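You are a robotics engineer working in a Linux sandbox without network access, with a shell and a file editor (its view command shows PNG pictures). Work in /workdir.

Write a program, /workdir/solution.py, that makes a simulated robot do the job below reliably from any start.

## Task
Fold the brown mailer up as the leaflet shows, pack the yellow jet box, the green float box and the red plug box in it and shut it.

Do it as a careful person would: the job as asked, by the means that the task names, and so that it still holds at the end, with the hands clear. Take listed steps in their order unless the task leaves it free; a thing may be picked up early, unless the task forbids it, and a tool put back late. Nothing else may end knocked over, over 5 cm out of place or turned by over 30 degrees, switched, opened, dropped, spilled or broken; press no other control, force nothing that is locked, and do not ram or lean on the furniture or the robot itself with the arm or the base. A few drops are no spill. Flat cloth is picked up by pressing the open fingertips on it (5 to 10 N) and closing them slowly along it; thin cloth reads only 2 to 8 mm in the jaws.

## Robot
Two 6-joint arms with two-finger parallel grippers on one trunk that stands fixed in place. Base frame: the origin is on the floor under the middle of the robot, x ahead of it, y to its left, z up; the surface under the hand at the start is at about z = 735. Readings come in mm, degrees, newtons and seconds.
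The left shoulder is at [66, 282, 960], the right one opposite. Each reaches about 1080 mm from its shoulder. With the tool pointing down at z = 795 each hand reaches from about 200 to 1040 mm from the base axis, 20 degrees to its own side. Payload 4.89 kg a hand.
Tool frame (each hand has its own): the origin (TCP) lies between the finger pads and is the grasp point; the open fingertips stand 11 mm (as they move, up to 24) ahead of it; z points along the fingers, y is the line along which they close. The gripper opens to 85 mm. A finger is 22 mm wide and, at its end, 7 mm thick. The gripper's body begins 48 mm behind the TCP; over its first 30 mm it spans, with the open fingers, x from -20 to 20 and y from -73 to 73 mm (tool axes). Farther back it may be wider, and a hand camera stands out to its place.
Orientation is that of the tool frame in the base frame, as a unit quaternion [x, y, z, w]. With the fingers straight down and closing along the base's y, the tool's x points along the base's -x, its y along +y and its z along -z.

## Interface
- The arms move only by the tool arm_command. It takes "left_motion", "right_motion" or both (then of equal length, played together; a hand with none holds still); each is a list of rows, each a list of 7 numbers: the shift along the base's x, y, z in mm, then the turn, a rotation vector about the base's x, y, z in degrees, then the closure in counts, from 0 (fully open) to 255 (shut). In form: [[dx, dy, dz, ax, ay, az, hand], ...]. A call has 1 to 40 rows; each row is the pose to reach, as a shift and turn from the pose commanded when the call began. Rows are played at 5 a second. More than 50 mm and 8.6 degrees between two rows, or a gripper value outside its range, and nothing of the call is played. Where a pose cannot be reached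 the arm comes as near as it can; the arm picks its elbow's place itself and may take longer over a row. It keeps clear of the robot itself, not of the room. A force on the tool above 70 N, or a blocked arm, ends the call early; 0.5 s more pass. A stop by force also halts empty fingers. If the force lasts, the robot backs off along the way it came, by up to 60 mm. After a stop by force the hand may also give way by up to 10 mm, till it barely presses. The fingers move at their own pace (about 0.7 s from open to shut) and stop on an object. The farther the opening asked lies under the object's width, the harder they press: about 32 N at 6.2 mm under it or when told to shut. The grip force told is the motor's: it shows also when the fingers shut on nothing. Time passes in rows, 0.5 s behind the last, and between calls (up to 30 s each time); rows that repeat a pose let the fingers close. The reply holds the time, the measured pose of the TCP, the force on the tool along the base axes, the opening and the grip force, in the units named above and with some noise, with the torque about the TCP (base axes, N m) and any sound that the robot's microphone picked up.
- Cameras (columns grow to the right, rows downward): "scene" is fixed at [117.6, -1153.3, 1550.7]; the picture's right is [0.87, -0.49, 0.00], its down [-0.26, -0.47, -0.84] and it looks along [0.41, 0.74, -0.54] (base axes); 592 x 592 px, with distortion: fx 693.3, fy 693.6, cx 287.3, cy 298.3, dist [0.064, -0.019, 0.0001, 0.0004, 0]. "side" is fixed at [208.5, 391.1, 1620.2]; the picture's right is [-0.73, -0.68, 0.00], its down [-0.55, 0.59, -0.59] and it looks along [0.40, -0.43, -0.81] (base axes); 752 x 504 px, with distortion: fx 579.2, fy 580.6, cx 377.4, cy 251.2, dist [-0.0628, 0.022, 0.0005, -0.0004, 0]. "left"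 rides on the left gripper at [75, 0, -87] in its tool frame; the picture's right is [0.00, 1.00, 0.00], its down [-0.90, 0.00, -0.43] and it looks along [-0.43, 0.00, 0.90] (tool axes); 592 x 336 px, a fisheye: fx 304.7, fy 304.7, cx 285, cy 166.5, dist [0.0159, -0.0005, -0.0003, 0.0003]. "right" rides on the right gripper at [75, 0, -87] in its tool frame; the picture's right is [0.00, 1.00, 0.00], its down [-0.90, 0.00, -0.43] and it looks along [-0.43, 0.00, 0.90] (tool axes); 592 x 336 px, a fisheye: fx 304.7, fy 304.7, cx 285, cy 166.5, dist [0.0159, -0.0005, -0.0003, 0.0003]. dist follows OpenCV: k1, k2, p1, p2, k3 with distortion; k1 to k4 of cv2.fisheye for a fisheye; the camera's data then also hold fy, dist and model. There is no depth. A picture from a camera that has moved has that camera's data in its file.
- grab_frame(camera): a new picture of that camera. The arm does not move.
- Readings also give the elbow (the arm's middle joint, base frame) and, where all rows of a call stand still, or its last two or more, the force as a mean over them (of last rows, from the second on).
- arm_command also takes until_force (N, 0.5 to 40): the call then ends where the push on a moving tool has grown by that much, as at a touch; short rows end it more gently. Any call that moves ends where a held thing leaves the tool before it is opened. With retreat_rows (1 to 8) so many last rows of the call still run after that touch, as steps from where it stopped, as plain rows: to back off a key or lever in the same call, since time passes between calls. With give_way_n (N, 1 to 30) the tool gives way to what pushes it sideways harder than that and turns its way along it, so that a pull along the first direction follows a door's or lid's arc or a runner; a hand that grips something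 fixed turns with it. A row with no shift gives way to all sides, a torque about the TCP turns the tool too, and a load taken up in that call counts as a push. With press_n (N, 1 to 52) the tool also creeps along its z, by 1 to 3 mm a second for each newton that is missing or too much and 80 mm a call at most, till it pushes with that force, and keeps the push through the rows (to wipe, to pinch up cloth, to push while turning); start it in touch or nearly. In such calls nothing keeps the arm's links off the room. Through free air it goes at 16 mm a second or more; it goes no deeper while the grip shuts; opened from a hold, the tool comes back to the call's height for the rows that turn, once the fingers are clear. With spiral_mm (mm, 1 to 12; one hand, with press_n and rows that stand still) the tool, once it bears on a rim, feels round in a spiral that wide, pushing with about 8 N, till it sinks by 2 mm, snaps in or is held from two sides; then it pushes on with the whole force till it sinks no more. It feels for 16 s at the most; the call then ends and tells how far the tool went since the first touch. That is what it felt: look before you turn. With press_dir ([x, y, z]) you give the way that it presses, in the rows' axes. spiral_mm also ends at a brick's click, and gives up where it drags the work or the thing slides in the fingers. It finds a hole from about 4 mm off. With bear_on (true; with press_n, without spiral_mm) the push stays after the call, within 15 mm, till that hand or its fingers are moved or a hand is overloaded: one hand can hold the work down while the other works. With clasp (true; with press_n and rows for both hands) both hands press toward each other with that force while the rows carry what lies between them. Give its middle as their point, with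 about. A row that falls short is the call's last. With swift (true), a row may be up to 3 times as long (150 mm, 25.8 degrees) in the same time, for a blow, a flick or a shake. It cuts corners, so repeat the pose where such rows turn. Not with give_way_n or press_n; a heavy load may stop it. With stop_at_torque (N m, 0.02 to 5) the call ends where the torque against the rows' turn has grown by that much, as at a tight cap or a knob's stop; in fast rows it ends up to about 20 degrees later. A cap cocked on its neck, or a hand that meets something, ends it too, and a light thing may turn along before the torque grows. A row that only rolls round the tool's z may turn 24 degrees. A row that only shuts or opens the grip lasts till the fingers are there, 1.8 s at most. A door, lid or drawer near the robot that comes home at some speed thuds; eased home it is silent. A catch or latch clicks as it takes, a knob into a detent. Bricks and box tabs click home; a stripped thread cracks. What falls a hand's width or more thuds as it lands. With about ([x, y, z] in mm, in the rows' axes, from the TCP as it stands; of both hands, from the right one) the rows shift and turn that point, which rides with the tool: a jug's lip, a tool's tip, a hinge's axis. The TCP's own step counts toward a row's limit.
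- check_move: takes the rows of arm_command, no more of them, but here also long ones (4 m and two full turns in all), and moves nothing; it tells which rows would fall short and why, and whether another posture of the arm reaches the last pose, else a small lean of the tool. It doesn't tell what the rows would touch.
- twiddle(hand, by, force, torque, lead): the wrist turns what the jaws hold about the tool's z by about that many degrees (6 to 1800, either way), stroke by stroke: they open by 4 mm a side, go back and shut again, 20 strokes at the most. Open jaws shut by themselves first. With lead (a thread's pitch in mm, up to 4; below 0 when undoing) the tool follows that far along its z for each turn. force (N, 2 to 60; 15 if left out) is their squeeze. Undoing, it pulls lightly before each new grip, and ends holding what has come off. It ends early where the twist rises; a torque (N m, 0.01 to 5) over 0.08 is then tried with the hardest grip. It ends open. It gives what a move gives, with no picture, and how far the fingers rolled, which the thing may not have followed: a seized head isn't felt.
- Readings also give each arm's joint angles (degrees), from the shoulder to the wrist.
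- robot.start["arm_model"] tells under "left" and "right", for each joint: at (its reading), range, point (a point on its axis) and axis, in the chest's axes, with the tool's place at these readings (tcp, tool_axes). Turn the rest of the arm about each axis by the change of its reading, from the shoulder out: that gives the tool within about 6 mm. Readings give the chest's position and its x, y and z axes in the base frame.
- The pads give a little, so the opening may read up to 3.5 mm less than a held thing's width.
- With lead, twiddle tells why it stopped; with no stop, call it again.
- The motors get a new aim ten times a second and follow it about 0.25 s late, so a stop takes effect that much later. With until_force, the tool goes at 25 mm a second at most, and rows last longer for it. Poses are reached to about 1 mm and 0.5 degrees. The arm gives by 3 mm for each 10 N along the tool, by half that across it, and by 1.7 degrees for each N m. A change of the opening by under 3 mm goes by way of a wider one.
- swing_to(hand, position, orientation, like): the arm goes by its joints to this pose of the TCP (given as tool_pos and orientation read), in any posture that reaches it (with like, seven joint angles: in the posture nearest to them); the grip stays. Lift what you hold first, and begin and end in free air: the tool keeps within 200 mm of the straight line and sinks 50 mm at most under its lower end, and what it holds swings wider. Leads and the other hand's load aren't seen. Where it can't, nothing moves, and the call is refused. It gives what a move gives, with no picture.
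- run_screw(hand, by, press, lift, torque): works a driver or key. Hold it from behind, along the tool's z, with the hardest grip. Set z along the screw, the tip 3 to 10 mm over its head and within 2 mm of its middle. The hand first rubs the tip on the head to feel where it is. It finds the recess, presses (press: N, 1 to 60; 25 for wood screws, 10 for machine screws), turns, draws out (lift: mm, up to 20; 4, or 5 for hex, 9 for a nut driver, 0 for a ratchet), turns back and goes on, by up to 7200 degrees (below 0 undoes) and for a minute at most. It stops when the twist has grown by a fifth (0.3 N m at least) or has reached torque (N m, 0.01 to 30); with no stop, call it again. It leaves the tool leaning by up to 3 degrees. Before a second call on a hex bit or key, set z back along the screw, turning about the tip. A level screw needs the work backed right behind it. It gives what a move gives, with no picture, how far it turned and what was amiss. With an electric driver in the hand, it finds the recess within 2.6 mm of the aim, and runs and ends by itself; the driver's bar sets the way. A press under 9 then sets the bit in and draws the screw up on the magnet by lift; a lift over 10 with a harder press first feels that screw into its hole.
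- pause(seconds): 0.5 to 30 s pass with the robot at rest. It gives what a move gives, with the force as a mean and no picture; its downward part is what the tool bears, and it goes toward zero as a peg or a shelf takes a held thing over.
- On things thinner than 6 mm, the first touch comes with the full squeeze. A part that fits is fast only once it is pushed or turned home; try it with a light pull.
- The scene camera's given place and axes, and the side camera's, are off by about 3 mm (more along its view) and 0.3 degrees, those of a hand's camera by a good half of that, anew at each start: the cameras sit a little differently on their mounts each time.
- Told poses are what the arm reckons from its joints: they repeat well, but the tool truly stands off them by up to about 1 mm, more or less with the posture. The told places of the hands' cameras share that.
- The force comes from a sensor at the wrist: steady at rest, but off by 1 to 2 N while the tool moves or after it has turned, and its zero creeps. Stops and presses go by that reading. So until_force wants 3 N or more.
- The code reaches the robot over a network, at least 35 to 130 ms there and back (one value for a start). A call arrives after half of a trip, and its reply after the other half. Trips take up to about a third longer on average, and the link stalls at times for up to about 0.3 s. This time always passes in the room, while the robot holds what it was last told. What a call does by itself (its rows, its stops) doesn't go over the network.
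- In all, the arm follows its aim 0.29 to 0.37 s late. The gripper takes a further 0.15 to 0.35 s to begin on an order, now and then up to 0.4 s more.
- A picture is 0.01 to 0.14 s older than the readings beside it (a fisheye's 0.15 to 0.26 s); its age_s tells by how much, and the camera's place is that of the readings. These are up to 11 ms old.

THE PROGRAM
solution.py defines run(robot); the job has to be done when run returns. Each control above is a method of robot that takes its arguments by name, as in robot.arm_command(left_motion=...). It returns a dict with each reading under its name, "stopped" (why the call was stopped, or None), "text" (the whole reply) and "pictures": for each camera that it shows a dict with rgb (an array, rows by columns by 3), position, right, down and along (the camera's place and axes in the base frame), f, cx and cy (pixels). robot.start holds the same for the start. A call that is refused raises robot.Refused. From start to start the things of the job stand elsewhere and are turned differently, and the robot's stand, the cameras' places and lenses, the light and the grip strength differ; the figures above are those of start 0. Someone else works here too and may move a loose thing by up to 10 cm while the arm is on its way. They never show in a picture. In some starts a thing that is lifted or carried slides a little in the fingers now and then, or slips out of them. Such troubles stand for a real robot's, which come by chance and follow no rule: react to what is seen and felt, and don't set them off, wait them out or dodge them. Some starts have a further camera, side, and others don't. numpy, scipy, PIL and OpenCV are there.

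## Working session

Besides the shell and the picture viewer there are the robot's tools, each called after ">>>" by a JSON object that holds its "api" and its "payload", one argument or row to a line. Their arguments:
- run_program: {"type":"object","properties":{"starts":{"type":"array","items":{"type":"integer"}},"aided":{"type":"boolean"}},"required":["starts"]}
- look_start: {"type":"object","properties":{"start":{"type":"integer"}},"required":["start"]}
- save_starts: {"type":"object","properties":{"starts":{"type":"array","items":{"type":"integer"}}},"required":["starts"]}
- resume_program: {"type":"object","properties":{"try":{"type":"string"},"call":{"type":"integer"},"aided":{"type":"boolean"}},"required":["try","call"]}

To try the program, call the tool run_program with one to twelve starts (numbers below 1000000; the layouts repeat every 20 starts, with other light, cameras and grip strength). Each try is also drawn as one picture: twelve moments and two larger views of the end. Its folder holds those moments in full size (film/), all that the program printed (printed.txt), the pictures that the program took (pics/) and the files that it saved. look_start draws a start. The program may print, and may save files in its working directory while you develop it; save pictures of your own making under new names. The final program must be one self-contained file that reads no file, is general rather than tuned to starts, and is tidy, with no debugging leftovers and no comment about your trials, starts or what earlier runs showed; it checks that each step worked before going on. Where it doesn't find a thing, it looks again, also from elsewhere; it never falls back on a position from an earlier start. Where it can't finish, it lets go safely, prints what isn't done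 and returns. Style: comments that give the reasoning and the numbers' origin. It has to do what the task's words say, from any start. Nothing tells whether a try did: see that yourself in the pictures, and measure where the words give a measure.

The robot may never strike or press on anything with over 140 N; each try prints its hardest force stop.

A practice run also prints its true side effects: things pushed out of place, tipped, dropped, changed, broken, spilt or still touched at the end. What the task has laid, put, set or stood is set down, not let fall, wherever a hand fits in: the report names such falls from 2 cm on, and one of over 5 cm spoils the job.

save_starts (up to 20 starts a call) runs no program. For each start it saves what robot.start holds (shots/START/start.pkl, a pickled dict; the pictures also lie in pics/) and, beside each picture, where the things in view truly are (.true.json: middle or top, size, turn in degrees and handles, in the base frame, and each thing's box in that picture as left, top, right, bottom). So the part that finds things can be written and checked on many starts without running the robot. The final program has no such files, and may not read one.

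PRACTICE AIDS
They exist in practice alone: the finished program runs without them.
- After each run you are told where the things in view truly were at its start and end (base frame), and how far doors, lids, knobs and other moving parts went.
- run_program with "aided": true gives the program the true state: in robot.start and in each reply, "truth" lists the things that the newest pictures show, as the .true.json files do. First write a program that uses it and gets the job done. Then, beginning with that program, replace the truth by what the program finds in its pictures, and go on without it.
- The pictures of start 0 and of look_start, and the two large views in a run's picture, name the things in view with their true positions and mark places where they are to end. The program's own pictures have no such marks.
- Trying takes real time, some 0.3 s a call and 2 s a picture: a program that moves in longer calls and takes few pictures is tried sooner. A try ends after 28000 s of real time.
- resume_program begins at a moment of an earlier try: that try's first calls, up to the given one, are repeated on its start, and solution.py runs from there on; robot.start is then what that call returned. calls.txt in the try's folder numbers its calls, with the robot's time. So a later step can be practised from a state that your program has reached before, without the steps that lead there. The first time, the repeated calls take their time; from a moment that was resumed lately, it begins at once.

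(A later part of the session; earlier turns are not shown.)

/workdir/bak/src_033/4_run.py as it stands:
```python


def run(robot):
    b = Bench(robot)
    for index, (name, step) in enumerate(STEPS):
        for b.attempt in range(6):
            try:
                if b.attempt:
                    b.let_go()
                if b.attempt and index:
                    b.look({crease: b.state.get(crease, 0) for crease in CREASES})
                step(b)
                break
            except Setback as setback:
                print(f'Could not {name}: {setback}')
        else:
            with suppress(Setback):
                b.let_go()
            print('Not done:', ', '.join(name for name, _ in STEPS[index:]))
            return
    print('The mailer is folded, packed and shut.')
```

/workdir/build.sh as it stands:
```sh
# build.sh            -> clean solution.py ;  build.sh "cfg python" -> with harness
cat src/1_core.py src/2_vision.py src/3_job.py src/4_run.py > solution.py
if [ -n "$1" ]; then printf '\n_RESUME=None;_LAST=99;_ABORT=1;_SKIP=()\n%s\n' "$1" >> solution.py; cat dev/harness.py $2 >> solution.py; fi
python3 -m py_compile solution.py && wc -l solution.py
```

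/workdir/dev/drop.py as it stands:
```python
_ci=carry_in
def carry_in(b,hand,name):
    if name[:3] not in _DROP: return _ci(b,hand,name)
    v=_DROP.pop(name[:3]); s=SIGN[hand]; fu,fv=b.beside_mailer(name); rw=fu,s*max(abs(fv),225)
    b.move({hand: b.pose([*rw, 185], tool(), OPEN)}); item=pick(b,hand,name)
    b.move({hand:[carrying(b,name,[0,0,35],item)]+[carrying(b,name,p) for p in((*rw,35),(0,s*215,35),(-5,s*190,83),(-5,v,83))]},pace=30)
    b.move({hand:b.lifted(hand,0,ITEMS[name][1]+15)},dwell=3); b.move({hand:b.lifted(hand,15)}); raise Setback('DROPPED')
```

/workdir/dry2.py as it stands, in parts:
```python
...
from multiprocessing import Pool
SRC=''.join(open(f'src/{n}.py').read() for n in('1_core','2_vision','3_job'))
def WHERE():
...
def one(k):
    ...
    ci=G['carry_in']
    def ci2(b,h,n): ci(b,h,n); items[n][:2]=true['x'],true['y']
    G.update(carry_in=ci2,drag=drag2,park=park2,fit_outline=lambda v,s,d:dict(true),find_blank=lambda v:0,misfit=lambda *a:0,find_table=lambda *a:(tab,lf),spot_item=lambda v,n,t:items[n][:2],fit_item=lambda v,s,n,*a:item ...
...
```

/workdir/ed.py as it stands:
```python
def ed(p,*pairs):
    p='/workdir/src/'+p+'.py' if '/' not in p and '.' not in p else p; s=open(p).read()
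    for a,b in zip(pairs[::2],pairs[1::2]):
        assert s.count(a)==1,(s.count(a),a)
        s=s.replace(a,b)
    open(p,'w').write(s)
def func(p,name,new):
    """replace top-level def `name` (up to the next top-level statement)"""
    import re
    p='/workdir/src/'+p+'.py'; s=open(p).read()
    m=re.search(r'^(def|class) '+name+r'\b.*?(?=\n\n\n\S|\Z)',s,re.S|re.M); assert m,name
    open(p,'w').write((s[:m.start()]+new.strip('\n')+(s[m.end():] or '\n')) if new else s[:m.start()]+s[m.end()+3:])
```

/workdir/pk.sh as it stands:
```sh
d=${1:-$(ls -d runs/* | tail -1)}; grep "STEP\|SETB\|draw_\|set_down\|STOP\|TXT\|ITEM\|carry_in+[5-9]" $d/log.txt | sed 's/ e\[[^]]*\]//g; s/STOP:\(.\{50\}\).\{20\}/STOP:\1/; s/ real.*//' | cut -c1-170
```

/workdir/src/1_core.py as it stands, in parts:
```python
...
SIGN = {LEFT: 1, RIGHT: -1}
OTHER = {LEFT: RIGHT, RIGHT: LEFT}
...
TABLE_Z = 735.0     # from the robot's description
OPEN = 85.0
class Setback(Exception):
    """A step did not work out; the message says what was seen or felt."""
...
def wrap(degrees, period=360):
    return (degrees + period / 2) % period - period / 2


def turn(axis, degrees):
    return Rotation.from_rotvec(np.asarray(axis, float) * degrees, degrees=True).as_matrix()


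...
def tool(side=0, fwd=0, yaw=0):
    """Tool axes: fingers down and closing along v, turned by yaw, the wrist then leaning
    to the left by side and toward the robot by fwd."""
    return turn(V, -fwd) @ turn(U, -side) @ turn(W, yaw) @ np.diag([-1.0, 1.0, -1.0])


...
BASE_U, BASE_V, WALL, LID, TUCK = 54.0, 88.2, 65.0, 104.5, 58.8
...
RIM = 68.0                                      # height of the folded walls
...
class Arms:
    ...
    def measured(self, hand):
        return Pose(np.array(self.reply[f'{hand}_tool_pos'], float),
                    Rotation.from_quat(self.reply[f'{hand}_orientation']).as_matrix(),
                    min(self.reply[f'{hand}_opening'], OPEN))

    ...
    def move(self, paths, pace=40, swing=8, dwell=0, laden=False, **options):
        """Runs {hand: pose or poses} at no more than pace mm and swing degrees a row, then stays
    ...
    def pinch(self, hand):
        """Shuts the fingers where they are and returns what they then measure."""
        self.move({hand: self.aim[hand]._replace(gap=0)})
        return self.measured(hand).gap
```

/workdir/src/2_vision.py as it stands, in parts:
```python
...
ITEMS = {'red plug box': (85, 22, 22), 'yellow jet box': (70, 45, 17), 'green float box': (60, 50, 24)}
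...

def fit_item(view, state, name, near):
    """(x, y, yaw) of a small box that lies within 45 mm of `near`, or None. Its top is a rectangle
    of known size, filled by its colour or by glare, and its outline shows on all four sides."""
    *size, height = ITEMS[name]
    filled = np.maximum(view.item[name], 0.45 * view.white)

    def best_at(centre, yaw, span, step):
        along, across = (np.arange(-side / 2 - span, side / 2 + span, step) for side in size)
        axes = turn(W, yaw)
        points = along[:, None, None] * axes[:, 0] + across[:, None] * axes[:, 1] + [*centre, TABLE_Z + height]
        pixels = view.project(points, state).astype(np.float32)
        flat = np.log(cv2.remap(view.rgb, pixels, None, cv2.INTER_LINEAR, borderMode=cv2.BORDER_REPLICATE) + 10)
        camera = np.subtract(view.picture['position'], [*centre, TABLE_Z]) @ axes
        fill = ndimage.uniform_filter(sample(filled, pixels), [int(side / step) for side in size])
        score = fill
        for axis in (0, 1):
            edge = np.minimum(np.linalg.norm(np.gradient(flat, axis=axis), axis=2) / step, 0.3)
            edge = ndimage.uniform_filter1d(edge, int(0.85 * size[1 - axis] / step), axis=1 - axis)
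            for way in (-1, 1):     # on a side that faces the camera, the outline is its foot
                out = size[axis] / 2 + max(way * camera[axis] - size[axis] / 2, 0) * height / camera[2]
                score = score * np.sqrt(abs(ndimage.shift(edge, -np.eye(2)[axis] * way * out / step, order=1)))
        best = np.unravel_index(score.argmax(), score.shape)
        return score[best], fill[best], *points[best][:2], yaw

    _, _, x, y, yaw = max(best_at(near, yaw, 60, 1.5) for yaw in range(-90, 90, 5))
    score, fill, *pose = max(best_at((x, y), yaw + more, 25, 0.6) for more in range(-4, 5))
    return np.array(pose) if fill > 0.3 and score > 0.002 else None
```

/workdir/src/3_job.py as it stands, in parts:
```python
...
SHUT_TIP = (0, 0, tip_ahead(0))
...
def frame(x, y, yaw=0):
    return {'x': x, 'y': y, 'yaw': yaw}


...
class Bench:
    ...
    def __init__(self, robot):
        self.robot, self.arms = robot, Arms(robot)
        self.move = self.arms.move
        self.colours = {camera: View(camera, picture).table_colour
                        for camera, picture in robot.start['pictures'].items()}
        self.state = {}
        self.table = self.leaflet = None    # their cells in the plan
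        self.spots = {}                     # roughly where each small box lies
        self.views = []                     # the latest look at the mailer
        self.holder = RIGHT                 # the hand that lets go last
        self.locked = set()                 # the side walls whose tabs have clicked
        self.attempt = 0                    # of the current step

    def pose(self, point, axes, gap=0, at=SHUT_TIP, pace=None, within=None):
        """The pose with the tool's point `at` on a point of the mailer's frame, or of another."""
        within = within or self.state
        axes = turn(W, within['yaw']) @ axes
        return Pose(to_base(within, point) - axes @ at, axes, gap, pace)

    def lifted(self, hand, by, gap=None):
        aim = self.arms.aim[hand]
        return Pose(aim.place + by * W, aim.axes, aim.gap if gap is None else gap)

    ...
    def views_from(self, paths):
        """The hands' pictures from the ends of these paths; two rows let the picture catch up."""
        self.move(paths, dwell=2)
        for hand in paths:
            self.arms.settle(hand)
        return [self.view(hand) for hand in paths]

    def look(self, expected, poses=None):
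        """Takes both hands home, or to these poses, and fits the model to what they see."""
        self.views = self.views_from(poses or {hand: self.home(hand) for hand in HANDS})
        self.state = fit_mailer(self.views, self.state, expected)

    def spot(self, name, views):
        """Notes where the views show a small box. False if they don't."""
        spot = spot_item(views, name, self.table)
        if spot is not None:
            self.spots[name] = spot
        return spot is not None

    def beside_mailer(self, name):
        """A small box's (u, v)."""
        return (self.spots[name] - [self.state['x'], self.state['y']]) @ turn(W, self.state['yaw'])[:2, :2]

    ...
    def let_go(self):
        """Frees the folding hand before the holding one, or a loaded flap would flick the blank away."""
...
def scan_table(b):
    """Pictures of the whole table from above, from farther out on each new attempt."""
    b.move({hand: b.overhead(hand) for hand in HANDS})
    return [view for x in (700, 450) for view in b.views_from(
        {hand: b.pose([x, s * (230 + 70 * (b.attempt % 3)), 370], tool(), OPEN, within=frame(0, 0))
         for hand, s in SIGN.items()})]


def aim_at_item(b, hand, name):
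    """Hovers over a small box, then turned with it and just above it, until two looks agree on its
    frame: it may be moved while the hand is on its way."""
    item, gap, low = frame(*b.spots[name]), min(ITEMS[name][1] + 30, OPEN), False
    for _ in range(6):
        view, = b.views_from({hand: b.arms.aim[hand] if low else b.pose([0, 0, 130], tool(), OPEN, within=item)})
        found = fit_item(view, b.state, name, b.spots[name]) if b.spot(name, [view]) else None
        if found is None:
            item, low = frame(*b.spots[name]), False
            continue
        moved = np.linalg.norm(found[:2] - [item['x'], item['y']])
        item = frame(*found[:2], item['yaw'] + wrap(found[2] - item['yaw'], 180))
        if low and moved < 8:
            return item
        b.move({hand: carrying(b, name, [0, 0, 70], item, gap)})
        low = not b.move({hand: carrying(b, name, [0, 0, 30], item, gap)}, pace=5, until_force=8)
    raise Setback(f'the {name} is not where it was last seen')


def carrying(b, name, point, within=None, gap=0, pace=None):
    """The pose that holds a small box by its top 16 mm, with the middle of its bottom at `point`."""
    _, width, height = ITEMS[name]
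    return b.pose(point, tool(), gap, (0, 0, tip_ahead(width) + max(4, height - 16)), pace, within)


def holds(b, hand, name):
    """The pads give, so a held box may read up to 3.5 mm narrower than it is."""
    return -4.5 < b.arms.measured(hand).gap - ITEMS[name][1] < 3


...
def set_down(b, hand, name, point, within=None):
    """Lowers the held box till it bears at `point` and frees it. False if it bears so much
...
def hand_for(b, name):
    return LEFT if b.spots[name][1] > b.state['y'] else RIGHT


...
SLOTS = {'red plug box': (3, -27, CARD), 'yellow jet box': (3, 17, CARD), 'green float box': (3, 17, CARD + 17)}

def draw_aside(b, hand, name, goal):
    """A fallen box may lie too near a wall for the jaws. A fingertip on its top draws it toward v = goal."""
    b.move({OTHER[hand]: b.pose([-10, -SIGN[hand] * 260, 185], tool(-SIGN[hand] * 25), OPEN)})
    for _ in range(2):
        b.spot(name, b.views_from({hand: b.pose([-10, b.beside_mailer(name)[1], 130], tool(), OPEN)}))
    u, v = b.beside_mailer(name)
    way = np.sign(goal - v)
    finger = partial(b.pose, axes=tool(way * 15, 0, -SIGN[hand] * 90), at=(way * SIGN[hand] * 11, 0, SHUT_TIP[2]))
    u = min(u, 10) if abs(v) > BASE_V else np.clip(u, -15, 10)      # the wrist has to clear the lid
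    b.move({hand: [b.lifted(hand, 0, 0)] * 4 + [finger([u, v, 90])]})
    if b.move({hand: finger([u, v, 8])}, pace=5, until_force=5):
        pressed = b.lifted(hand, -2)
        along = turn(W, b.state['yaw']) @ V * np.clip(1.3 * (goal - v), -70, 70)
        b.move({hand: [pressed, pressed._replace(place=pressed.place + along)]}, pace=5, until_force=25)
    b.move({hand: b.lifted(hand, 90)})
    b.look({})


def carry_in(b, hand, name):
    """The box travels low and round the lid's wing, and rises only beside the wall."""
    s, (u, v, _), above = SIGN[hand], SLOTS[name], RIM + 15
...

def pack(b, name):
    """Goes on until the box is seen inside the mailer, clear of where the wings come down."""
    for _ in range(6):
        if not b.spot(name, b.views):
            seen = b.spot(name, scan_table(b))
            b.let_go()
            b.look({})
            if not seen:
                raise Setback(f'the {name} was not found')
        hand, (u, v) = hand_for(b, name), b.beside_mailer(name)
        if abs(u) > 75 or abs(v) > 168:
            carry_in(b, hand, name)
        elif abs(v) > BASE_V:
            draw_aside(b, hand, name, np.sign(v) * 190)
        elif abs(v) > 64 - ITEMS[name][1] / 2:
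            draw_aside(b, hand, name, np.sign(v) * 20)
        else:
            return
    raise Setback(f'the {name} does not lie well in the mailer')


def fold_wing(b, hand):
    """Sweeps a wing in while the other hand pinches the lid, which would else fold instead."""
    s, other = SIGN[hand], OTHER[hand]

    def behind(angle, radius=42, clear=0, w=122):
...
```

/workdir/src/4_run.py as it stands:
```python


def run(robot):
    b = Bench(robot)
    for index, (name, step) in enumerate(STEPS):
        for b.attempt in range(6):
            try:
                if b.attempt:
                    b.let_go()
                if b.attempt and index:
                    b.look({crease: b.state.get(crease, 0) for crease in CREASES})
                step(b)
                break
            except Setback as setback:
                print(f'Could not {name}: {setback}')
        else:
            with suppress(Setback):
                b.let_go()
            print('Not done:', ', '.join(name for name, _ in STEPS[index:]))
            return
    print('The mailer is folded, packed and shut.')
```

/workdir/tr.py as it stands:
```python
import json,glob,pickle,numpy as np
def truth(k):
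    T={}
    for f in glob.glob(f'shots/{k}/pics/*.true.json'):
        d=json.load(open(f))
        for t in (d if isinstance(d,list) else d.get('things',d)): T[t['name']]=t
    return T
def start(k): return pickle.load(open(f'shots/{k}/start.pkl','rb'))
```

```bash
cd /workdir && sh pk.sh
```

```text
STEP 9 pack the red plug box try 0 call 171
SETBACK pack the red plug box the red plug box is not where it was last seen
STEP 9 pack the red plug box try 1 call 194
STEP 10 pack the yellow jet box try 0 call 194
ITEM 14 yel [-0.9  1.2  0. ]
ITEM 15 yel [-0.3  1.2  0. ]
221 carry_in+4 t=458 |l[-5,72,84] F[0,1,-2] o0.0 |r[-10,-195,185] F[0,0,-1] o85.3 STOP:stopped in row 16 (left hand): the held thing left TXT:heard: thud yel=[602,244,743
223 carry_in+5 t=462 |l[-5,72,84] F[0,0,-1] o60.5 
224 carry_in+5 t=463 |l[-5,72,100] F[1,0,-1] o60.5 
SETBACK pack the yellow jet box DROPPED
STEP 10 pack the yellow jet box try 1 call 234
235 draw_aside+2 t=478 |r[-10,-260,185] F[-1,0,0] o85.3 
236 draw_aside+4 t=480 |l[-10,129,130] F[0,0,-1] o85.3 
238 draw_aside+4 t=481 |l[-10,130,130] F[1,0,-1] o85.3 
240 draw_aside+9 t=486 |l[-6,119,93] F[-4,2,-1] o0.0 
241 draw_aside+10 t=490 |l[-6,120,20] F[0,0,1] o0.0 |r[-10,-260,184] F[0,-1,-1] o85.3 STOP:stopped in row 17 (left hand): the force on the to 
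242 draw_aside+13 t=494 |l[-7,189,20] F[1,-2,6] o0.0 yel=[598,313,743,3,0]
243 draw_aside+14 t=496 |l[-7,189,107] F[0,0,0] o0.0 yel=[597,313,743,3,0]
247 carry_in+5 t=501 |l[-2,224,185] F[5,-3,0] o85.3 
ITEM 22 yel [-0.3  1.1  1. ]
ITEM 23 yel [-0.9  1.1  0. ]
256 carry_in+9 t=516 |l[2,17,80] F[1,1,0] o43.9 yel=[617,133,819,3,1]
257 set_down+6 t=520 |l[3,17,17] F[0,0,1] o43.9 |r[-11,-195,185] F[0,-1,-1] o85.3 STOP:stopped in row 19 (left hand): the force on the to yel=[618,133,756,3,1]
258 set_down+9 t=522 |l[3,17,17] F[0,-1,0] o52.0 yel=[618,132,746,3,0] red=[618,88,749,-177,0]
259 set_down+10 t=523 |l[3,17,104] F[0,-1,0] o52.0 
STEP 11 pack the green float box try 0 call 263
ITEM 26 gre [-0.8  0.9  0. ]
ITEM 27 gre [-0.8  0.9  0. ]
274 carry_in+5 t=547 |l[-5,55,88] F[0,-1,-1] o65.6 yel=[618,131,746,3,0] gre=[611,167,761,-177,31]
275 carry_in+5 t=548 |l[-5,55,102] F[0,-1,-1] o65.6 
SETBACK pack the green float box DROPPED
STEP 11 pack the green float box try 1 call 285
286 draw_aside+2 t=563 |r[-10,-260,185] F[0,0,-1] o85.3 
287 draw_aside+4 t=565 |l[-10,45,130] F[0,-1,-1] o85.3 
289 draw_aside+4 t=567 |l[-10,49,130] F[0,-2,-1] o85.3 
291 draw_aside+9 t=572 |l[8,55,93] F[-5,2,1] o0.0 yel=[618,132,746,3,0] gre=[611,168,761,-177,31] red=[619,88,749,-177,0]
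292 draw_aside+10 t=575 |l[8,55,47] F[-1,0,1] o0.0 |r[-10,-260,185] F[-1,0,0] o85.3 STOP:stopped in row 12 (left hand): the force on the to x=617 y=114 yaw=4 yel=[620,131
293 draw_aside+13 t=577 |l[8,23,45] F[1,0,2] o0.0 yel=[620,130,746,4,0] gre=[613,156,773,-176,15]
294 draw_aside+14 t=579 |l[8,23,135] F[1,0,0] o0.0 x=618 gre=[613,165,761,-176,33] red=[621,87,749,-176,0] Lid=-2
298 draw_aside+2 t=584 |r[-10,-259,185] F[-1,-1,-1] o85.3 T=8
299 draw_aside+4 t=586 |l[-10,46,130] F[6,-2,-2] o85.3 
301 draw_aside+4 t=588 |l[-10,46,130] F[6,-2,-1] o85.3 
303 draw_aside+9 t=593 |l[10,55,93] F[0,0,0] o0.0 yel=[621,131,746,4,0] gre=[614,165,761,-176,33] red=[622,88,749,-176,0]
304 draw_aside+10 t=596 |l[10,55,46] F[0,0,0] o0.0 |r[-10,-260,185] F[0,0,-1] o85.3 STOP:stopped in row 12 (left hand): the force on the to x=621 y=113 yaw=5 yel=[624,129
305 draw_aside+13 t=598 |l[10,22,46] F[-1,0,5] o0.0 x=623 y=110 yel=[625,127,746,5,0] gre=[617,152,771,-174,11] red=[627,84,749,-175,0]
306 draw_aside+14 t=600 |l[10,23,135] F[0,-1,-1] o0.0 gre=[616,160,762,-175,35] Lid=-2
310 draw_aside+2 t=605 |r[-10,-260,185] F[-1,-1,0] o85.3 
311 draw_aside+4 t=607 |l[-10,40,130] F[5,-2,-2] o85.3 
313 draw_aside+4 t=608 |l[-10,43,130] F[6,-3,-1] o85.3 
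315 draw_aside+9 t=613 |l[10,54,92] F[-1,0,0] o0.0 yel=[625,127,747,5,0] gre=[617,160,762,-175,35]
316 draw_aside+10 t=616 |l[10,54,47] F[-1,0,2] o0.0 |r[-10,-260,185] F[0,0,0] o85.3 STOP:stopped in row 12 (left hand): the force on the to x=625 yaw=6 yel=[627,126,746,6
317 draw_aside+13 t=619 |l[10,24,46] F[0,0,3] o0.0 y=109 yel=[628,125,746,6,0] gre=[620,150,772,-175,13] red=[630,83,749,-174,0]
318 draw_aside+14 t=620 |l[9,24,134] F[1,0,0] o0.0 x=626 gre=[619,159,761,-174,34] Lid=-1
322 draw_aside+2 t=625 |r[-10,-260,185] F[0,0,-1] o85.3 T=6
323 draw_aside+4 t=627 |l[-11,41,130] F[6,-2,-2] o85.3 
325 draw_aside+4 t=629 |l[-10,44,130] F[6,-3,-1] o85.3 
327 draw_aside+9 t=634 |l[10,55,93] F[0,0,0] o0.0 
328 draw_aside+10 t=637 |l[10,55,47] F[-1,0,1] o0.0 |r[-10,-260,185] F[-1,0,-1] o85.3 STOP:stopped in row 12 (left hand): the force on the to x=627 yel=[629,125,746,6,0] 
329 draw_aside+13 t=639 |l[10,23,46] F[-1,0,0] o0.0 x=629 yel=[631,125,746,6,0] gre=[622,149,771,-174,11] red=[633,83,749,-174,0]
330 draw_aside+14 t=641 |l[10,23,135] F[0,-1,-1] o0.0 gre=[621,158,761,-174,34] Lid=-2
334 draw_aside+2 t=646 |r[-10,-260,186] F[0,0,-1] o85.3 
335 draw_aside+4 t=648 |l[-9,41,131] F[4,-3,-1] o85.3 
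337 draw_aside+4 t=650 |l[-10,44,131] F[5,-3,-2] o85.3 
339 draw_aside+9 t=655 |l[10,55,94] F[0,-1,-1] o0.0 
340 draw_aside+10 t=658 |l[10,55,46] F[-1,0,2] o0.0 |r[-10,-260,186] F[-1,-1,0] o85.3 STOP:stopped in row 12 (left hand): the force on the to x=631 y=108 yaw=7 yel=[633,1
341 draw_aside+13 t=660 |l[10,23,46] F[1,0,4] o0.0 x=632 y=106 yel=[634,122,746,7,0] gre=[624,146,771,-172,11] red=[637,80,749,-173,0]
342 draw_aside+14 t=662 |l[10,23,134] F[0,0,0] o0.0 x=633 gre=[623,154,762,-173,37] Lid=-2
STEP 12 fold the right wing try 0 call 345
STEP 13 fold the left wing try 0 call 356
STEP 14 fold the tuck try 0 call 367
STEP 15 shut the lid try 0 call 378
```

```bash
cd /workdir && python3 - <<'E'
from ed import *
func('3_job','draw_aside','''
def draw_aside(b, hand, name, goal):
    """A fallen box may lie too near a wall for the jaws. A fingertip on it draws it to v = goal."""
    s = SIGN[hand]
    b.move({OTHER[hand]: b.pose([-10, -s * 260, 185], tool(-s * 25), OPEN)})
    for _ in range(2):
        b.spot(name, b.views_from({hand: b.pose([-10, b.beside_mailer(name)[1], 135], tool(), OPEN)}))
    u, v = b.beside_mailer(name)
    way = np.sign(goal - v)
    u = min(u, -2) if abs(v) > BASE_V else np.clip(u, -15, -2)      # the wrist has to clear the lid
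    above, below = (b.pose([u, v, w], tool(way * 15, 0, -s * 90), at=(way * s * 11, 0, SHUT_TIP[2]))
                    for w in (110, 8))
    b.move({hand: [b.lifted(hand, 0, 0)] * 4 + [above]})
    if b.move({hand: below}, pace=5, until_force=5):
        pressed = b.lifted(hand, -2)
        along = turn(W, b.state['yaw']) @ V * np.clip(goal - v, -80, 80)
        b.move({hand: [pressed, pressed._replace(place=pressed.place + along)]}, pace=5, until_force=25)
    b.move({hand: b.lifted(hand, 90)})
    b.look({})
''')
ed('3_job',"""    for _ in range(6):
        if not b.spot(name, b.views):""","""    for tries in range(7):
        if not b.spot(name, b.views):""","draw_aside(b, hand, name, np.sign(v) * 20)","draw_aside(b, hand, name, np.sign(v) * max(abs(SLOTS[name][1]) - 15 * tries, -15))")
ed('dev/drop.py',"pace=30)","pace=30,laden=True)","v=_DROP.pop(name[:3])","v=_DROP[name[:3]]","    b.move({hand:b.lifted(hand,0,","    _DROP.pop(name[:3]); b.move({hand:b.lifted(hand,0,")
E
cat > pk.sh <<'E'
d=${1:-$(ls -d runs/* | tail -1)}; grep "STEP\|SETB\|draw_aside+1[3-9]\|set_down+9\|STOP\|TXT\|None\|carry_in+5.*=\[" $d/log.txt | sed 's/ e\[[^]]*\]//g; s/|[lr]\[-1[01],-*[12][569][0-9],18[0-9]\][^o]*o[0-9.]*//; s/STOP:.\{31\}\(.\{16\}\).\{23\}/STOP:\1/; s/ real.*//' | cut -c1-190
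E
sh build.sh "_RESUME=('033_start28',9);_ABORT=7;_DROP=dict(red=-78,yel=72,gre=100)" dev/drop.py
```

```text
1316 solution.py
```

>>> {"api": "resume_program", "payload": {
  "try": "033_start28",
  "call": 173,
  "aided": true
}}

```text
start 28: the program ran to its end; ended at 609 s after 145 calls; force stops 0; side effects: jet kit box was dropped, not set down; plug box was dropped, not set down; yellow jet box was let fall 8 cm into its place; red plug box was let fall 6 cm into its place; picture: runs/037_start28/film.png
truly, at the start (base frame, mm): brown mailer middle [613.0, -106.0, 736.0], turned -86.0 degrees; yellow jet box middle [626.0, 184.0, 743.0], turned -65.0 degrees; brown mailer inside top [616.0, -106.0, 738.0], turned -86.0 degrees; green float box middle [832.0, 306.0, 747.0], turned 103.0 degrees; red plug box middle [571.0, -452.0, 746.0], turned 82.0 degrees; brown mailer right inner wall middle [625.0, -298.0, 736.0], turned to 0.0 degrees (shut 90.0, open 0.0); brown mailer right wall top middle [623.0, -263.0, 736.0], turned to 0.0 degrees (shut 90.0, open 0.0); brown mailer right outer wall middle [620.0, -227.0, 736.0], turned to -0.0 degrees (shut 90.0, open 0.0); brown mailer right front ear middle [535.0, -221.0, 736.0], turned to -0.0 degrees (shut 90.0, open 0.0); brown mailer right back ear middle [705.0, -209.0, 736.0], turned to 0.0 degrees (shut 90.0, open 0.0); brown mailer front wall middle [527.0, -112.0, 736.0], turned to 0.0 degrees (shut 90.0, open 0.0); mailer leaflet middle [854.0, -480.0, 868.0], turned -93.0 degrees; brown mailer right lid wing middle [790.0, -196.0, 736.0], turned to 0.0 degrees (shut 90.0, open 0.0); brown mailer back wall middle [699.0, -101.0, 736.0], turned to -0.0 degrees (shut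 90.0, open 0.0); brown mailer left inner wall middle [600.0, 85.0, 736.0], turned to 0.0 degrees (shut 90.0, open 0.0); brown mailer left wall top middle [602.0, 50.0, 736.0], turned to 0.0 degrees (shut 90.0, open 0.0)
truly, at the end (base frame, mm): brown mailer middle [571.0, -50.0, 736.0], turned -89.0 degrees; yellow jet box middle [566.0, -16.0, 746.0], turned 2.0 degrees; brown mailer inside top [575.0, -50.0, 738.0], turned -89.0 degrees; green float box middle [572.0, -32.0, 767.0], turned -179.0 degrees; red plug box middle [566.0, -88.0, 749.0], turned 2.0 degrees; brown mailer left wall top middle [569.0, 35.0, 801.0], turned to 92.3 degrees (shut 90.0, open 0.0); brown mailer right wall top middle [572.0, -135.0, 801.0], turned to 90.5 degrees (shut 90.0, open 0.0); brown mailer left outer wall middle [569.0, 39.0, 769.0], turned to 89.6 degrees (shut 90.0, open 0.0); brown mailer left lid wing middle [574.0, 27.0, 775.0], turned to 90.1 degrees (shut 90.0, open 0.0); brown mailer right outer wall middle [572.0, -138.0, 769.0], turned to 89.6 degrees (shut 90.0, open 0.0); brown mailer left front ear middle [539.0, 35.0, 768.0], turned to 89.5 degrees (shut 90.0, open 0.0); brown mailer left inner wall middle [570.0, 32.0, 769.0], turned to 87.1 degrees (shut 90.0, open 0.0); brown mailer right lid wing middle [576.0, -127.0, 775.0], turned to 90.2 degrees (shut 90.0, open 0.0); brown mailer right inner wall middle [572.0, -131.0, 769.0], turned to 88.9 degrees (shut 90.0, open 0.0); brown mailer right front ear middle [541.0, -135.0, 768.0], turned to 89.5 degrees (shut 90.0, open 0.0); brown mailer left back ear middle [600.0, 36.0, 768.0], turned to 89.5 degrees (shut 90.0, open 0.0)
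truly, parts that move: brown mailer right inner wall turns from 90 (shut) to 0 (open) degrees: 0 at the start, 0 to 125.3 on the way, 88.9 at the end; brown mailer right wall top turns from 90 (shut) to 0 (open) degrees: 0 at the start, -1 to 90.8 on the way, 90.5 at the end; brown mailer right outer wall turns from 90 (shut) to 0 (open) degrees: -0 at the start, -0 to 90.4 on the way, 89.6 at the end; brown mailer right front ear turns from 90 (shut) to 0 (open) degrees: -0 at the start, -70.9 to 160.2 on the way, 89.5 at the end; brown mailer right back ear turns from 90 (shut) to 0 (open) degrees: 0 at the start, -71.1 to 153.7 on the way, 89.5 at the end; brown mailer front wall turns from 90 (shut) to 0 (open) degrees: 0 at the start, 0 to 160.9 on the way, 89.8 at the end; brown mailer right lid wing turns from 90 (shut) to 0 (open) degrees: 0 at the start, 0 to 159.5 on the way, 90.2 at the end; brown mailer back wall turns from 90 (shut) to 0 (open) degrees: -0 at the start, -0 to 160.9 on the way, 88.7 at the end
Could not pack the red plug box: DROPPED
Could not pack the yellow jet box: DROPPED
Could not pack the green float box: DROPPED
The mailer is folded, packed and shut.
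```

```bash
cd /workdir && sh pk.sh
```

```text
STEP 9 pack the red plug box try 0 call 173
184 carry_in+5 t=368 |r[-4,-77,89] F[0,-2,0] o36.8 red=[565,-87,749,1,180]
SETBACK pack the red plug box DROPPED
STEP 9 pack the red plug box try 1 call 195
STEP 10 pack the yellow jet box try 0 call 195
206 carry_in+5 t=399 |l[-6,72,85] F[0,0,0] o60.0 yel=[567,-15,746,1,180]
SETBACK pack the yellow jet box DROPPED
STEP 10 pack the yellow jet box try 1 call 217
STEP 11 pack the green float box try 0 call 217
228 carry_in+5 t=435 |l[-5,100,87] F[-2,-2,0] o65.6 gre=[565,95,747,-180,180]
SETBACK pack the green float box DROPPED
STEP 11 pack the green float box try 1 call 239
246 draw_aside+12 t=461 |l[-4,134,27] F[1,0,1] o0.0  STOP:the force on the 
247 draw_aside+15 t=464 |l[-4,178,27] F[0,-3,5] o0.0 gre=[565,139,747,180,180]
248 draw_aside+16 t=466 |l[-5,179,115] F[0,0,0] o0.0 
262 set_down+6 t=489 |l[3,17,25] F[0,0,1] o48.8  STOP:the force on the gre=[573,-32,767,-180,180]
263 set_down+9 t=490 |l[3,17,25] F[0,0,1] o57.6 gre=[573,-31,767,-180,180]
STEP 12 fold the right wing try 0 call 268
STEP 13 fold the left wing try 0 call 279
STEP 14 fold the tuck try 0 call 290
STEP 15 shut the lid try 0 call 301
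```

```bash
cd /workdir && python3 - <<'E'
from ed import *
ed('2_vision',"def fit_item(view, state, name, near):\n    \"\"\"(x, y, yaw) of a small box that lies within 45 mm of `near`, or None. Its top is a rectangle\n    of known size, filled by its colour or by glare, and its outline shows on all four sides.\"\"\"",
"def fit_item(view, state, name, near, floor):\n    \"\"\"(x, y, yaw) of a small box within 45 mm of `near` and `floor` above the table, or None. Its\n    top is a rectangle of known size, filled by its colour or by glare, with an edge on each side.\"\"\"",
"""        axes = turn(W, yaw)
        points = along[:, None, None] * axes[:, 0] + across[:, None] * axes[:, 1] + [*centre, TABLE_Z + height]
""","""        axes, foot = turn(W, yaw), np.array([*centre, TABLE_Z + floor])
        points = along[:, None, None] * axes[:, 0] + across[:, None] * axes[:, 1] + foot + height * W
""","camera = np.subtract(view.picture['position'], [*centre, TABLE_Z]) @ axes","camera = (view.picture['position'] - foot) @ axes")
func('3_job','aim_at_item','''
def aim_at_item(b, hand, name, floor, gap):
    """Hovers over a small box, then turned with it and just above it, until two looks agree on its
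    frame: it may be moved while the hand is on its way."""
    item, low = frame(*b.spots[name]), False
    for _ in range(6):
        hover = b.arms.aim[hand] if low else b.pose([0, 0, 130], tool(), OPEN, within=item)
        view, = b.views_from({hand: hover})
        found = fit_item(view, b.state, name, b.spots[name], floor) if b.spot(name, [view]) else None
        if found is None:
            item, low = frame(*b.spots[name]), False
            continue
        moved = np.linalg.norm(found[:2] - [item['x'], item['y']])
        item = frame(*found[:2], item['yaw'] + wrap(found[2] - item['yaw'], 180))
        if low and moved < 8:
            return item
        b.move({hand: carrying(b, name, [0, 0, 70], item, gap)})
        low = not b.move({hand: carrying(b, name, [0, 0, 30], item, gap)}, pace=5, until_force=8)
    raise Setback(f'the {name} is not where it was last seen')
'''.replace('name, floor, gap):','name, gap):').replace('[name], floor)','[name], 0)'))
func('3_job','pick','''
def grip(b, hand, name, item, floor, gap):
    """Grips a small box across its width, where it lies `floor` above the table."""
    down = [carrying(b, name, [0, 0, floor + w], item, gap) for w in (25, 0)]
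    if b.move({hand: down}, pace=5, until_force=8):
        raise Setback(f'the fingers met something on their way round the {name}')
    b.arms.pinch(hand)
    if not holds(b, hand, name):
        raise Setback(f'the fingers measure {b.arms.measured(hand).gap:.1f} mm, not the {name}')


def pick(b, hand, name):
    """Finds and grips a small box on the table and returns the frame where it lies."""
    gap = ITEMS[name][1] + 30
    item = aim_at_item(b, hand, name, gap)
    grip(b, hand, name, item, 0, gap)
    return item
''')
func('3_job','carry_in','''
def set_in(b, hand, name, way_in):
    """Carries the held box along a way and sets it in its slot, or else takes it out again."""
    b.move({hand: way_in}, pace=30, laden=True)
    if not set_down(b, hand, name, SLOTS[name]):
        b.move({hand: over_wall(b, hand, name)[::-1]}, pace=30, laden=True)
        raise Setback(f'the {name} does not go down into the mailer')
    b.packed.add(name)
    b.move({hand: b.pose([-30, SLOTS[name][1], 115], tool(), b.arms.aim[hand].gap)})
    b.look({})


def over_wall(b, hand, name):
    s, (u, v, _), above = SIGN[hand], SLOTS[name], RIM + 15
    return [carrying(b, name, point) for point in (
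        (0, s * 215, 35), (-5, s * 190, above), (-5, v, above), (u, v, above - 5))]


def carry_in(b, hand, name):
    """The box travels low and round the lid's wing, and rises only beside the wall."""
    u, v = b.beside_mailer(name)
    round_wing = u, SIGN[hand] * max(abs(v), 225)
    b.move({hand: b.pose([*round_wing, 185], tool(), OPEN)})
    item = pick(b, hand, name)
    set_in(b, hand, name, [carrying(b, name, [0, 0, 35], item), carrying(b, name, [*round_wing, 35]),
                           *over_wall(b, hand, name)])


def reseat(b, hand, name):
    """Takes up a box that has fallen into the mailer, to set it down properly."""
    u, v, floor = SLOTS[name]
    view, = b.views_from({hand: b.pose([-10, v, 130], tool(), OPEN)})
    found = fit_item(view, b.state, name, b.spots[name], floor)
    if found is None or abs(wrap(found[2] - b.state['yaw'], 180)) > 20:
        raise Setback(f'the {name} lies askew in the mailer')
    item, gap = frame(*found), ITEMS[name][1] + 9
    b.move({hand: carrying(b, name, [0, 0, RIM + 10], item, gap)})
    grip(b, hand, name, item, floor, gap)
    set_in(b, hand, name, [carrying(b, name, [0, 0, floor + 30], item), carrying(b, name, [u, v, floor + 30])])
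''')
func('3_job','pack','''
def pack(b, name):
    """Goes on until the box has been set down in the mailer and is seen there. A fallen one that the
    jaws can't get at may stay, if it is clear of where the wings come down."""
    for tries in range(7):
        if not b.spot(name, b.views):
            seen = b.spot(name, scan_table(b))
            b.let_go()
            b.look({})
            if not seen:
                raise Setback(f'the {name} was not found')
        hand, (u, v) = hand_for(b, name), b.beside_mailer(name)
        to_slot = SLOTS[name][1] - v
        if abs(u) > 75 or abs(v) > 168:
            carry_in(b, hand, name)
        elif abs(v) > BASE_V:
            draw_aside(b, hand, name, np.sign(v) * 190)
        elif name in b.packed or (tries + b.attempt > 3 and abs(v) < 70 - ITEMS[name][1] / 2):
            return
        elif abs(to_slot) > 7:      # a box that leans on another needs a longer stroke
            draw_aside(b, hand, name, np.clip(SLOTS[name][1] + tries * to_slot, -30, 30))
        else:
            reseat(b, hand, name)
    raise Setback(f'the {name} does not lie well in the mailer')
''')
ed('3_job',"        self.attempt = 0  ","        self.packed = set()                 # the small boxes that were set down inside\n        self.attempt = 0  ")
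ed('dry2.py',"def ci2(b,h,n): ci(b,h,n);","def ci2(b,h,n): ci(b,h,n); b.packed.add(n);")
E
sh build.sh "_RESUME=('033_start28',9);_ABORT=9;_DROP=dict(red=-60,yel=72,gre=55)" dev/drop.py
```

```text
1350 solution.py
```

>>> {"api": "resume_program", "payload": {
  "try": "033_start28",
  "call": 173,
  "aided": true
}}

```text
start 28: the program ran to its end; ended at 1174 s after 489 calls; force stops 0; side effects: plug box was dropped, not set down; red plug box was let fall 8 cm into its place; picture: runs/038_start28/film.png
truly, at the start (base frame, mm): brown mailer middle [613.0, -106.0, 736.0], turned -86.0 degrees; yellow jet box middle [626.0, 184.0, 743.0], turned -65.0 degrees; brown mailer inside top [616.0, -106.0, 738.0], turned -86.0 degrees; green float box middle [832.0, 306.0, 747.0], turned 103.0 degrees; red plug box middle [571.0, -452.0, 746.0], turned 82.0 degrees; brown mailer right inner wall middle [625.0, -298.0, 736.0], turned to 0.0 degrees (shut 90.0, open 0.0); brown mailer right wall top middle [623.0, -263.0, 736.0], turned to 0.0 degrees (shut 90.0, open 0.0); brown mailer right outer wall middle [620.0, -227.0, 736.0], turned to -0.0 degrees (shut 90.0, open 0.0); brown mailer right front ear middle [535.0, -221.0, 736.0], turned to -0.0 degrees (shut 90.0, open 0.0); brown mailer right back ear middle [705.0, -209.0, 736.0], turned to 0.0 degrees (shut 90.0, open 0.0); brown mailer front wall middle [527.0, -112.0, 736.0], turned to 0.0 degrees (shut 90.0, open 0.0); mailer leaflet middle [854.0, -480.0, 868.0], turned -93.0 degrees; brown mailer right lid wing middle [790.0, -196.0, 736.0], turned to 0.0 degrees (shut 90.0, open 0.0); brown mailer back wall middle [699.0, -101.0, 736.0], turned to -0.0 degrees (shut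 90.0, open 0.0); brown mailer left inner wall middle [600.0, 85.0, 736.0], turned to 0.0 degrees (shut 90.0, open 0.0); brown mailer left wall top middle [602.0, 50.0, 736.0], turned to 0.0 degrees (shut 90.0, open 0.0)
truly, at the end (base frame, mm): brown mailer middle [569.0, -53.0, 736.0], turned -89.0 degrees; yellow jet box middle [709.0, 230.0, 743.0], turned 0.0 degrees; brown mailer inside top [573.0, -53.0, 738.0], turned -89.0 degrees; green float box middle [832.0, 306.0, 747.0], turned 103.0 degrees; red plug box middle [566.0, -114.0, 749.0], turned 3.0 degrees; brown mailer left lid wing middle [634.0, 49.0, 853.0], turned to 0.4 degrees (shut 90.0, open 0.0); brown mailer right lid wing middle [637.0, -153.0, 853.0], turned to 0.2 degrees (shut 90.0, open 0.0); brown mailer tuck flap middle [641.0, -52.0, 934.0], turned to 6.9 degrees (shut 90.0, open 0.0); brown mailer left wall top middle [568.0, 33.0, 801.0], turned to 92.5 degrees (shut 90.0, open 0.0); brown mailer right wall top middle [570.0, -138.0, 802.0], turned to 87.9 degrees (shut 90.0, open 0.0); brown mailer lid middle [635.0, -52.0, 853.0], turned to -1.5 degrees (shut 90.0, open 0.0); brown mailer left outer wall middle [568.0, 36.0, 769.0], turned to 89.6 degrees (shut 90.0, open 0.0); brown mailer right outer wall middle [570.0, -141.0, 769.0], turned to 89.6 degrees (shut 90.0, open 0.0); brown mailer left inner wall middle [568.0, 29.0, 769.0], turned to 86.8 degrees (shut 90.0, open 0.0); brown mailer left back ear middle [601.0, 33.0, 770.0], turned to 89.4 degrees (shut 90.0, open 0.0); brown mailer right inner wall middle [570.0, -134.0, 770.0], turned to 91.5 degrees (shut 90.0, open 0.0)
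truly, parts that move: brown mailer right inner wall turns from 90 (shut) to 0 (open) degrees: 0 at the start, 0 to 91.5 on the way, 91.5 at the end; brown mailer right wall top turns from 90 (shut) to 0 (open) degrees: 0 at the start, 0 to 90.7 on the way, 87.9 at the end; brown mailer right outer wall turns from 90 (shut) to 0 (open) degrees: -0 at the start, -0 to 89.6 on the way, 89.6 at the end; brown mailer right front ear turns from 90 (shut) to 0 (open) degrees: -0 at the start, -0 to -0 on the way, -0 at the end; brown mailer right back ear turns from 90 (shut) to 0 (open) degrees: 0 at the start, 0 to 89.4 on the way, 89.4 at the end; brown mailer front wall turns from 90 (shut) to 0 (open) degrees: 0 at the start, 0 to 89.8 on the way, 89.8 at the end; brown mailer right lid wing turns from 90 (shut) to 0 (open) degrees: 0 at the start, 0 to 0.2 on the way, 0.2 at the end; brown mailer back wall turns from 90 (shut) to 0 (open) degrees: -0 at the start, -0 to 84.7 on the way, 84.7 at the end
Could not pack the red plug box: DROPPED
Could not pack the red plug box: the red plug box does not lie well in the mailer
Could not pack the red plug box: the red plug box does not lie well in the mailer
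Could not pack the red plug box: the red plug box does not lie well in the mailer
Could not pack the red plug box: the red plug box does not lie well in the mailer
Could not pack the red plug box: the red plug box does not lie well in the mailer
Not done: pack the red plug box, pack the yellow jet box, pack the green float box, fold the right wing, fold the left wing, fold the tuck, shut the lid
```

```bash
cd /workdir && sh pk.sh; grep -A1 "reseat+3" runs/038*/log.txt | grep ITEM
```

```text
STEP 9 pack the red plug box try 0 call 173
184 carry_in+5 t=368 |r[-5,-60,89] F[1,-2,0] o36.8 red=[565,-109,749,2,0]
SETBACK pack the red plug box DROPPED
STEP 9 pack the red plug box try 1 call 195
202 draw_aside+12 t=395  |r[-1,-71,63] F[0,0,1] o0.0 STOP: the force on th 
203 draw_aside+15 t=397 |r[-2,-38,61] F[0,0,0] o0.0 
204 draw_aside+16 t=398 |r[-2,-37,151] F[0,0,-1] o0.0 
214 draw_aside+12 t=414  |r[-2,-72,65] F[0,0,0] o0.0 STOP: the force on th y=-50
215 draw_aside+15 t=418 |r[-2,-4,63] F[0,0,0] o0.0 
216 draw_aside+16 t=419 |r[-3,-4,153] F[0,0,-1] o0.0 
226 draw_aside+12 t=435  |r[-2,-71,63] F[0,0,1] o0.0 STOP: the force on th 
227 draw_aside+15 t=439 |r[-2,9,61] F[0,0,0] o0.0 
228 draw_aside+16 t=440 |r[-2,9,151] F[0,0,-1] o0.0 
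238 draw_aside+12 t=456  |r[-1,-71,63] F[0,1,1] o0.0 STOP: the force on th 
239 draw_aside+15 t=460 |r[-2,9,61] F[0,0,0] o0.0 
240 draw_aside+16 t=462 |r[-2,9,151] F[0,0,0] o0.0 
250 draw_aside+12 t=478  |r[-3,-70,63] F[1,1,1] o0.0 STOP: the force on th 
251 draw_aside+15 t=482 |r[-3,10,61] F[0,-1,0] o0.0 
252 draw_aside+16 t=483 |r[-3,9,151] F[0,0,0] o0.0 
262 draw_aside+12 t=499  |r[-2,-71,63] F[0,1,2] o0.0 STOP: the force on th red=[565,-110,749,2,0]
263 draw_aside+15 t=503 |r[-2,8,61] F[0,0,0] o0.0 
264 draw_aside+16 t=504 |r[-2,9,151] F[0,0,-1] o0.0 
274 draw_aside+12 t=520  |r[-2,-71,63] F[0,0,1] o0.0 STOP: the force on th 
275 draw_aside+15 t=524 |r[-2,9,61] F[0,0,0] o0.0 
276 draw_aside+16 t=525 |r[-3,9,151] F[0,0,0] o0.0 
SETBACK pack the red plug box the red plug box does not lie well in the mailer
STEP 9 pack the red plug box try 2 call 289
296 draw_aside+12 t=553  |r[-2,-70,63] F[0,0,1] o0.0 STOP: the force on th 
297 draw_aside+15 t=555 |r[-2,-38,61] F[0,0,0] o0.0 
298 draw_aside+16 t=556 |r[-3,-38,151] F[0,0,-1] o0.0 
308 draw_aside+12 t=573  |r[-2,-71,63] F[0,1,1] o0.0 STOP: the force on th 
309 draw_aside+15 t=576 |r[-2,-4,62] F[0,0,0] o0.0 
310 draw_aside+16 t=578 |r[-3,-5,151] F[0,0,-1] o0.0 
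320 draw_aside+12 t=594  |r[-2,-71,63] F[1,0,1] o0.0 STOP: the force on th 
321 draw_aside+15 t=598 |r[-3,9,61] F[0,0,-1] o0.0 
322 draw_aside+16 t=599 |r[-3,9,151] F[0,0,-1] o0.0 
332 draw_aside+12 t=615  |r[-2,-71,63] F[0,0,1] o0.0 STOP: the force on th 
333 draw_aside+15 t=619 |r[-2,9,61] F[0,0,0] o0.0 
334 draw_aside+16 t=620 |r[-2,9,152] F[0,0,-1] o0.0 
344 draw_aside+12 t=636  |r[-2,-71,63] F[0,0,0] o0.0 STOP: the force on th 
345 draw_aside+15 t=640 |r[-2,9,61] F[0,0,0] o0.0 x=568 y=-51
346 draw_aside+16 t=642 |r[-2,9,151] F[0,0,0] o0.0 
356 draw_aside+12 t=659  |r[-2,-70,28] F[0,0,1] o0.0 STOP: the force on th y=-52 yaw=1 red=[565,-111,749,3,0]
357 draw_aside+15 t=663 |r[-2,10,25] F[0,-1,0] o0.0 x=569 y=-51
358 draw_aside+16 t=664 |r[-2,10,116] F[0,0,-1] o0.0 
368 draw_aside+12 t=682  |r[-2,-70,28] F[0,0,1] o0.0 STOP: the force on th y=-52 red=[565,-112,749,3,0]
369 draw_aside+15 t=686 |r[-2,10,26] F[0,0,0] o0.0 red=[565,-113,749,3,0]
370 draw_aside+16 t=688 |r[-2,10,116] F[0,0,-1] o0.0 
SETBACK pack the red plug box the red plug box does not lie well in the mailer
STEP 9 pack the red plug box try 3 call 383
390 draw_aside+12 t=715  |r[-1,-74,66] F[0,0,1] o0.0 STOP: the force on th 
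391 draw_aside+15 t=718 |r[-2,-38,64] F[0,0,0] o0.0 
392 draw_aside+16 t=719 |r[-2,-38,154] F[0,0,-1] o0.0 
402 draw_aside+12 t=734 |l[-9,260,185] F[0,-1,0] o84.8 |r[-2,-75,66] F[0,0,1] o0.0 STOP: the force on th 
403 draw_aside+15 t=738 |r[-3,-1,64] F[0,0,0] o0.0 
404 draw_aside+16 t=739 |r[-3,-1,153] F[0,0,-1] o0.0 
414 draw_aside+12 t=755  |r[-2,-73,65] F[1,1,1] o0.0 STOP: the force on th 
415 draw_aside+15 t=759 |r[-2,6,64] F[0,-1,0] o0.0 
416 draw_aside+16 t=760 |r[-2,6,153] F[0,0,-1] o0.0 
426 draw_aside+12 t=776  |r[-1,-75,66] F[1,1,1] o0.0 STOP: the force on th Rt=89
427 draw_aside+15 t=780 |r[-2,5,64] F[0,0,0] o0.0 Ri=90
428 draw_aside+16 t=781 |r[-2,5,154] F[0,0,0] o0.0 
438 draw_aside+12 t=797  |r[-2,-73,66] F[1,1,1] o0.0 STOP: the force on th 
439 draw_aside+15 t=801 |r[-3,6,64] F[0,0,0] o0.0 
440 draw_aside+16 t=802 |r[-2,6,154] F[1,0,-1] o0.0 
450 draw_aside+12 t=818  |r[-2,-74,66] F[0,0,1] o0.0 STOP: the force on th 
451 draw_aside+15 t=822 |r[-2,6,64] F[0,0,0] o0.0 
452 draw_aside+16 t=823 |r[-2,5,154] F[0,0,0] o0.0 
462 draw_aside+12 t=839  |r[-2,-74,66] F[1,0,1] o0.0 STOP: the force on th 
463 draw_aside+15 t=843 |r[-2,6,64] F[0,0,0] o0.0 
464 draw_aside+16 t=844 |r[-2,6,154] F[0,0,-1] o0.0 
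SETBACK pack the red plug box the red plug box does not lie well in the mailer
STEP 9 pack the red plug box try 4 call 477
484 draw_aside+12 t=872  |r[-2,-74,66] F[1,0,1] o0.0 STOP: the force on th 
485 draw_aside+15 t=874 |r[-2,-39,63] F[0,0,0] o0.0 
486 draw_aside+16 t=876 |r[-2,-38,154] F[0,0,-1] o0.0 
496 draw_aside+12 t=891  |r[-2,-74,66] F[0,0,1] o0.0 STOP: the force on th 
497 draw_aside+15 t=895 |r[-2,-2,64] F[0,0,0] o0.0 
498 draw_aside+16 t=896 |r[-3,-2,154] F[0,0,-1] o0.0 
508 draw_aside+12 t=912  |r[-2,-74,66] F[0,0,1] o0.0 STOP: the force on th 
509 draw_aside+15 t=916 |r[-2,6,64] F[0,-1,0] o0.0 
510 draw_aside+16 t=918 |r[-2,6,154] F[0,0,0] o0.0 
520 draw_aside+12 t=933  |r[-2,-73,66] F[0,1,2] o0.0 STOP: the force on th 
521 draw_aside+15 t=937 |r[-2,6,63] F[0,0,0] o0.0 
522 draw_aside+16 t=939 |r[-3,6,153] F[0,0,-1] o0.0 
532 draw_aside+12 t=954  |r[-2,-74,66] F[0,0,1] o0.0 STOP: the force on th 
533 draw_aside+15 t=958 |r[-2,6,63] F[0,0,0] o0.0 
534 draw_aside+16 t=960 |r[-2,6,154] F[0,0,-1] o0.0 
544 draw_aside+12 t=975  |r[-2,-73,66] F[0,0,1] o0.0 STOP: the force on th 
545 draw_aside+15 t=979 |r[-2,7,63] F[0,-1,0] o0.0 
546 draw_aside+16 t=980 |r[-2,7,153] F[0,0,-1] o0.0 
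556 draw_aside+12 t=996  |r[-2,-74,66] F[1,0,1] o0.0 STOP: the force on th 
557 draw_aside+15 t=1000 |r[-2,6,63] F[0,0,0] o0.0 
558 draw_aside+16 t=1001 |r[-2,7,154] F[0,0,0] o0.0 
SETBACK pack the red plug box the red plug box does not lie well in the mailer
STEP 9 pack the red plug box try 5 call 571
578 draw_aside+12 t=1029  |r[-2,-74,66] F[1,0,1] o0.0 STOP: the force on th 
579 draw_aside+15 t=1031 |r[-2,-38,64] F[0,-1,0] o0.0 
580 draw_aside+16 t=1032 |r[-3,-38,154] F[0,0,-1] o0.0 
590 draw_aside+12 t=1048  |r[-2,-73,65] F[0,0,1] o0.0 STOP: the force on th 
591 draw_aside+15 t=1052 |r[-3,-1,64] F[0,-1,0] o0.0 
592 draw_aside+16 t=1054 |r[-3,-2,154] F[0,0,0] o0.0 
602 draw_aside+12 t=1069  |r[-2,-74,66] F[1,0,1] o0.0 STOP: the force on th 
603 draw_aside+15 t=1073 |r[-2,5,64] F[0,0,0] o0.0 
604 draw_aside+16 t=1074 |r[-2,6,154] F[0,0,0] o0.0 
614 draw_aside+12 t=1090  |r[-2,-73,65] F[1,0,0] o0.0 STOP: the force on th 
615 draw_aside+15 t=1094 |r[-2,7,63] F[0,0,0] o0.0 
616 draw_aside+16 t=1096 |r[-3,6,154] F[0,0,0] o0.0 
626 draw_aside+12 t=1112  |r[-2,-74,66] F[0,0,1] o0.0 STOP: the force on th 
627 draw_aside+15 t=1116 |r[-2,6,64] F[0,0,0] o0.0 
628 draw_aside+16 t=1117 |r[-2,6,154] F[0,0,0] o0.0 
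638 draw_aside+12 t=1134 |l[-9,259,185] F[-1,-1,0] o84.8 |r[-2,-73,66] F[1,0,1] o0.0 STOP: the force on th red=[566,-114,749,3,0]
639 draw_aside+15 t=1138 |r[-3,6,64] F[0,0,0] o0.0 
640 draw_aside+16 t=1139 |r[-3,6,153] F[0,0,-1] o0.0 
650 draw_aside+12 t=1156  |r[-2,-73,65] F[1,0,1] o0.0 STOP: the force on th 
651 draw_aside+15 t=1160 |r[-3,7,64] F[0,0,0] o0.0 
652 draw_aside+16 t=1161 |r[-3,7,154] F[0,0,-1] o0.0 
SETBACK pack the red plug box the red plug box does not lie well in the mailer
```

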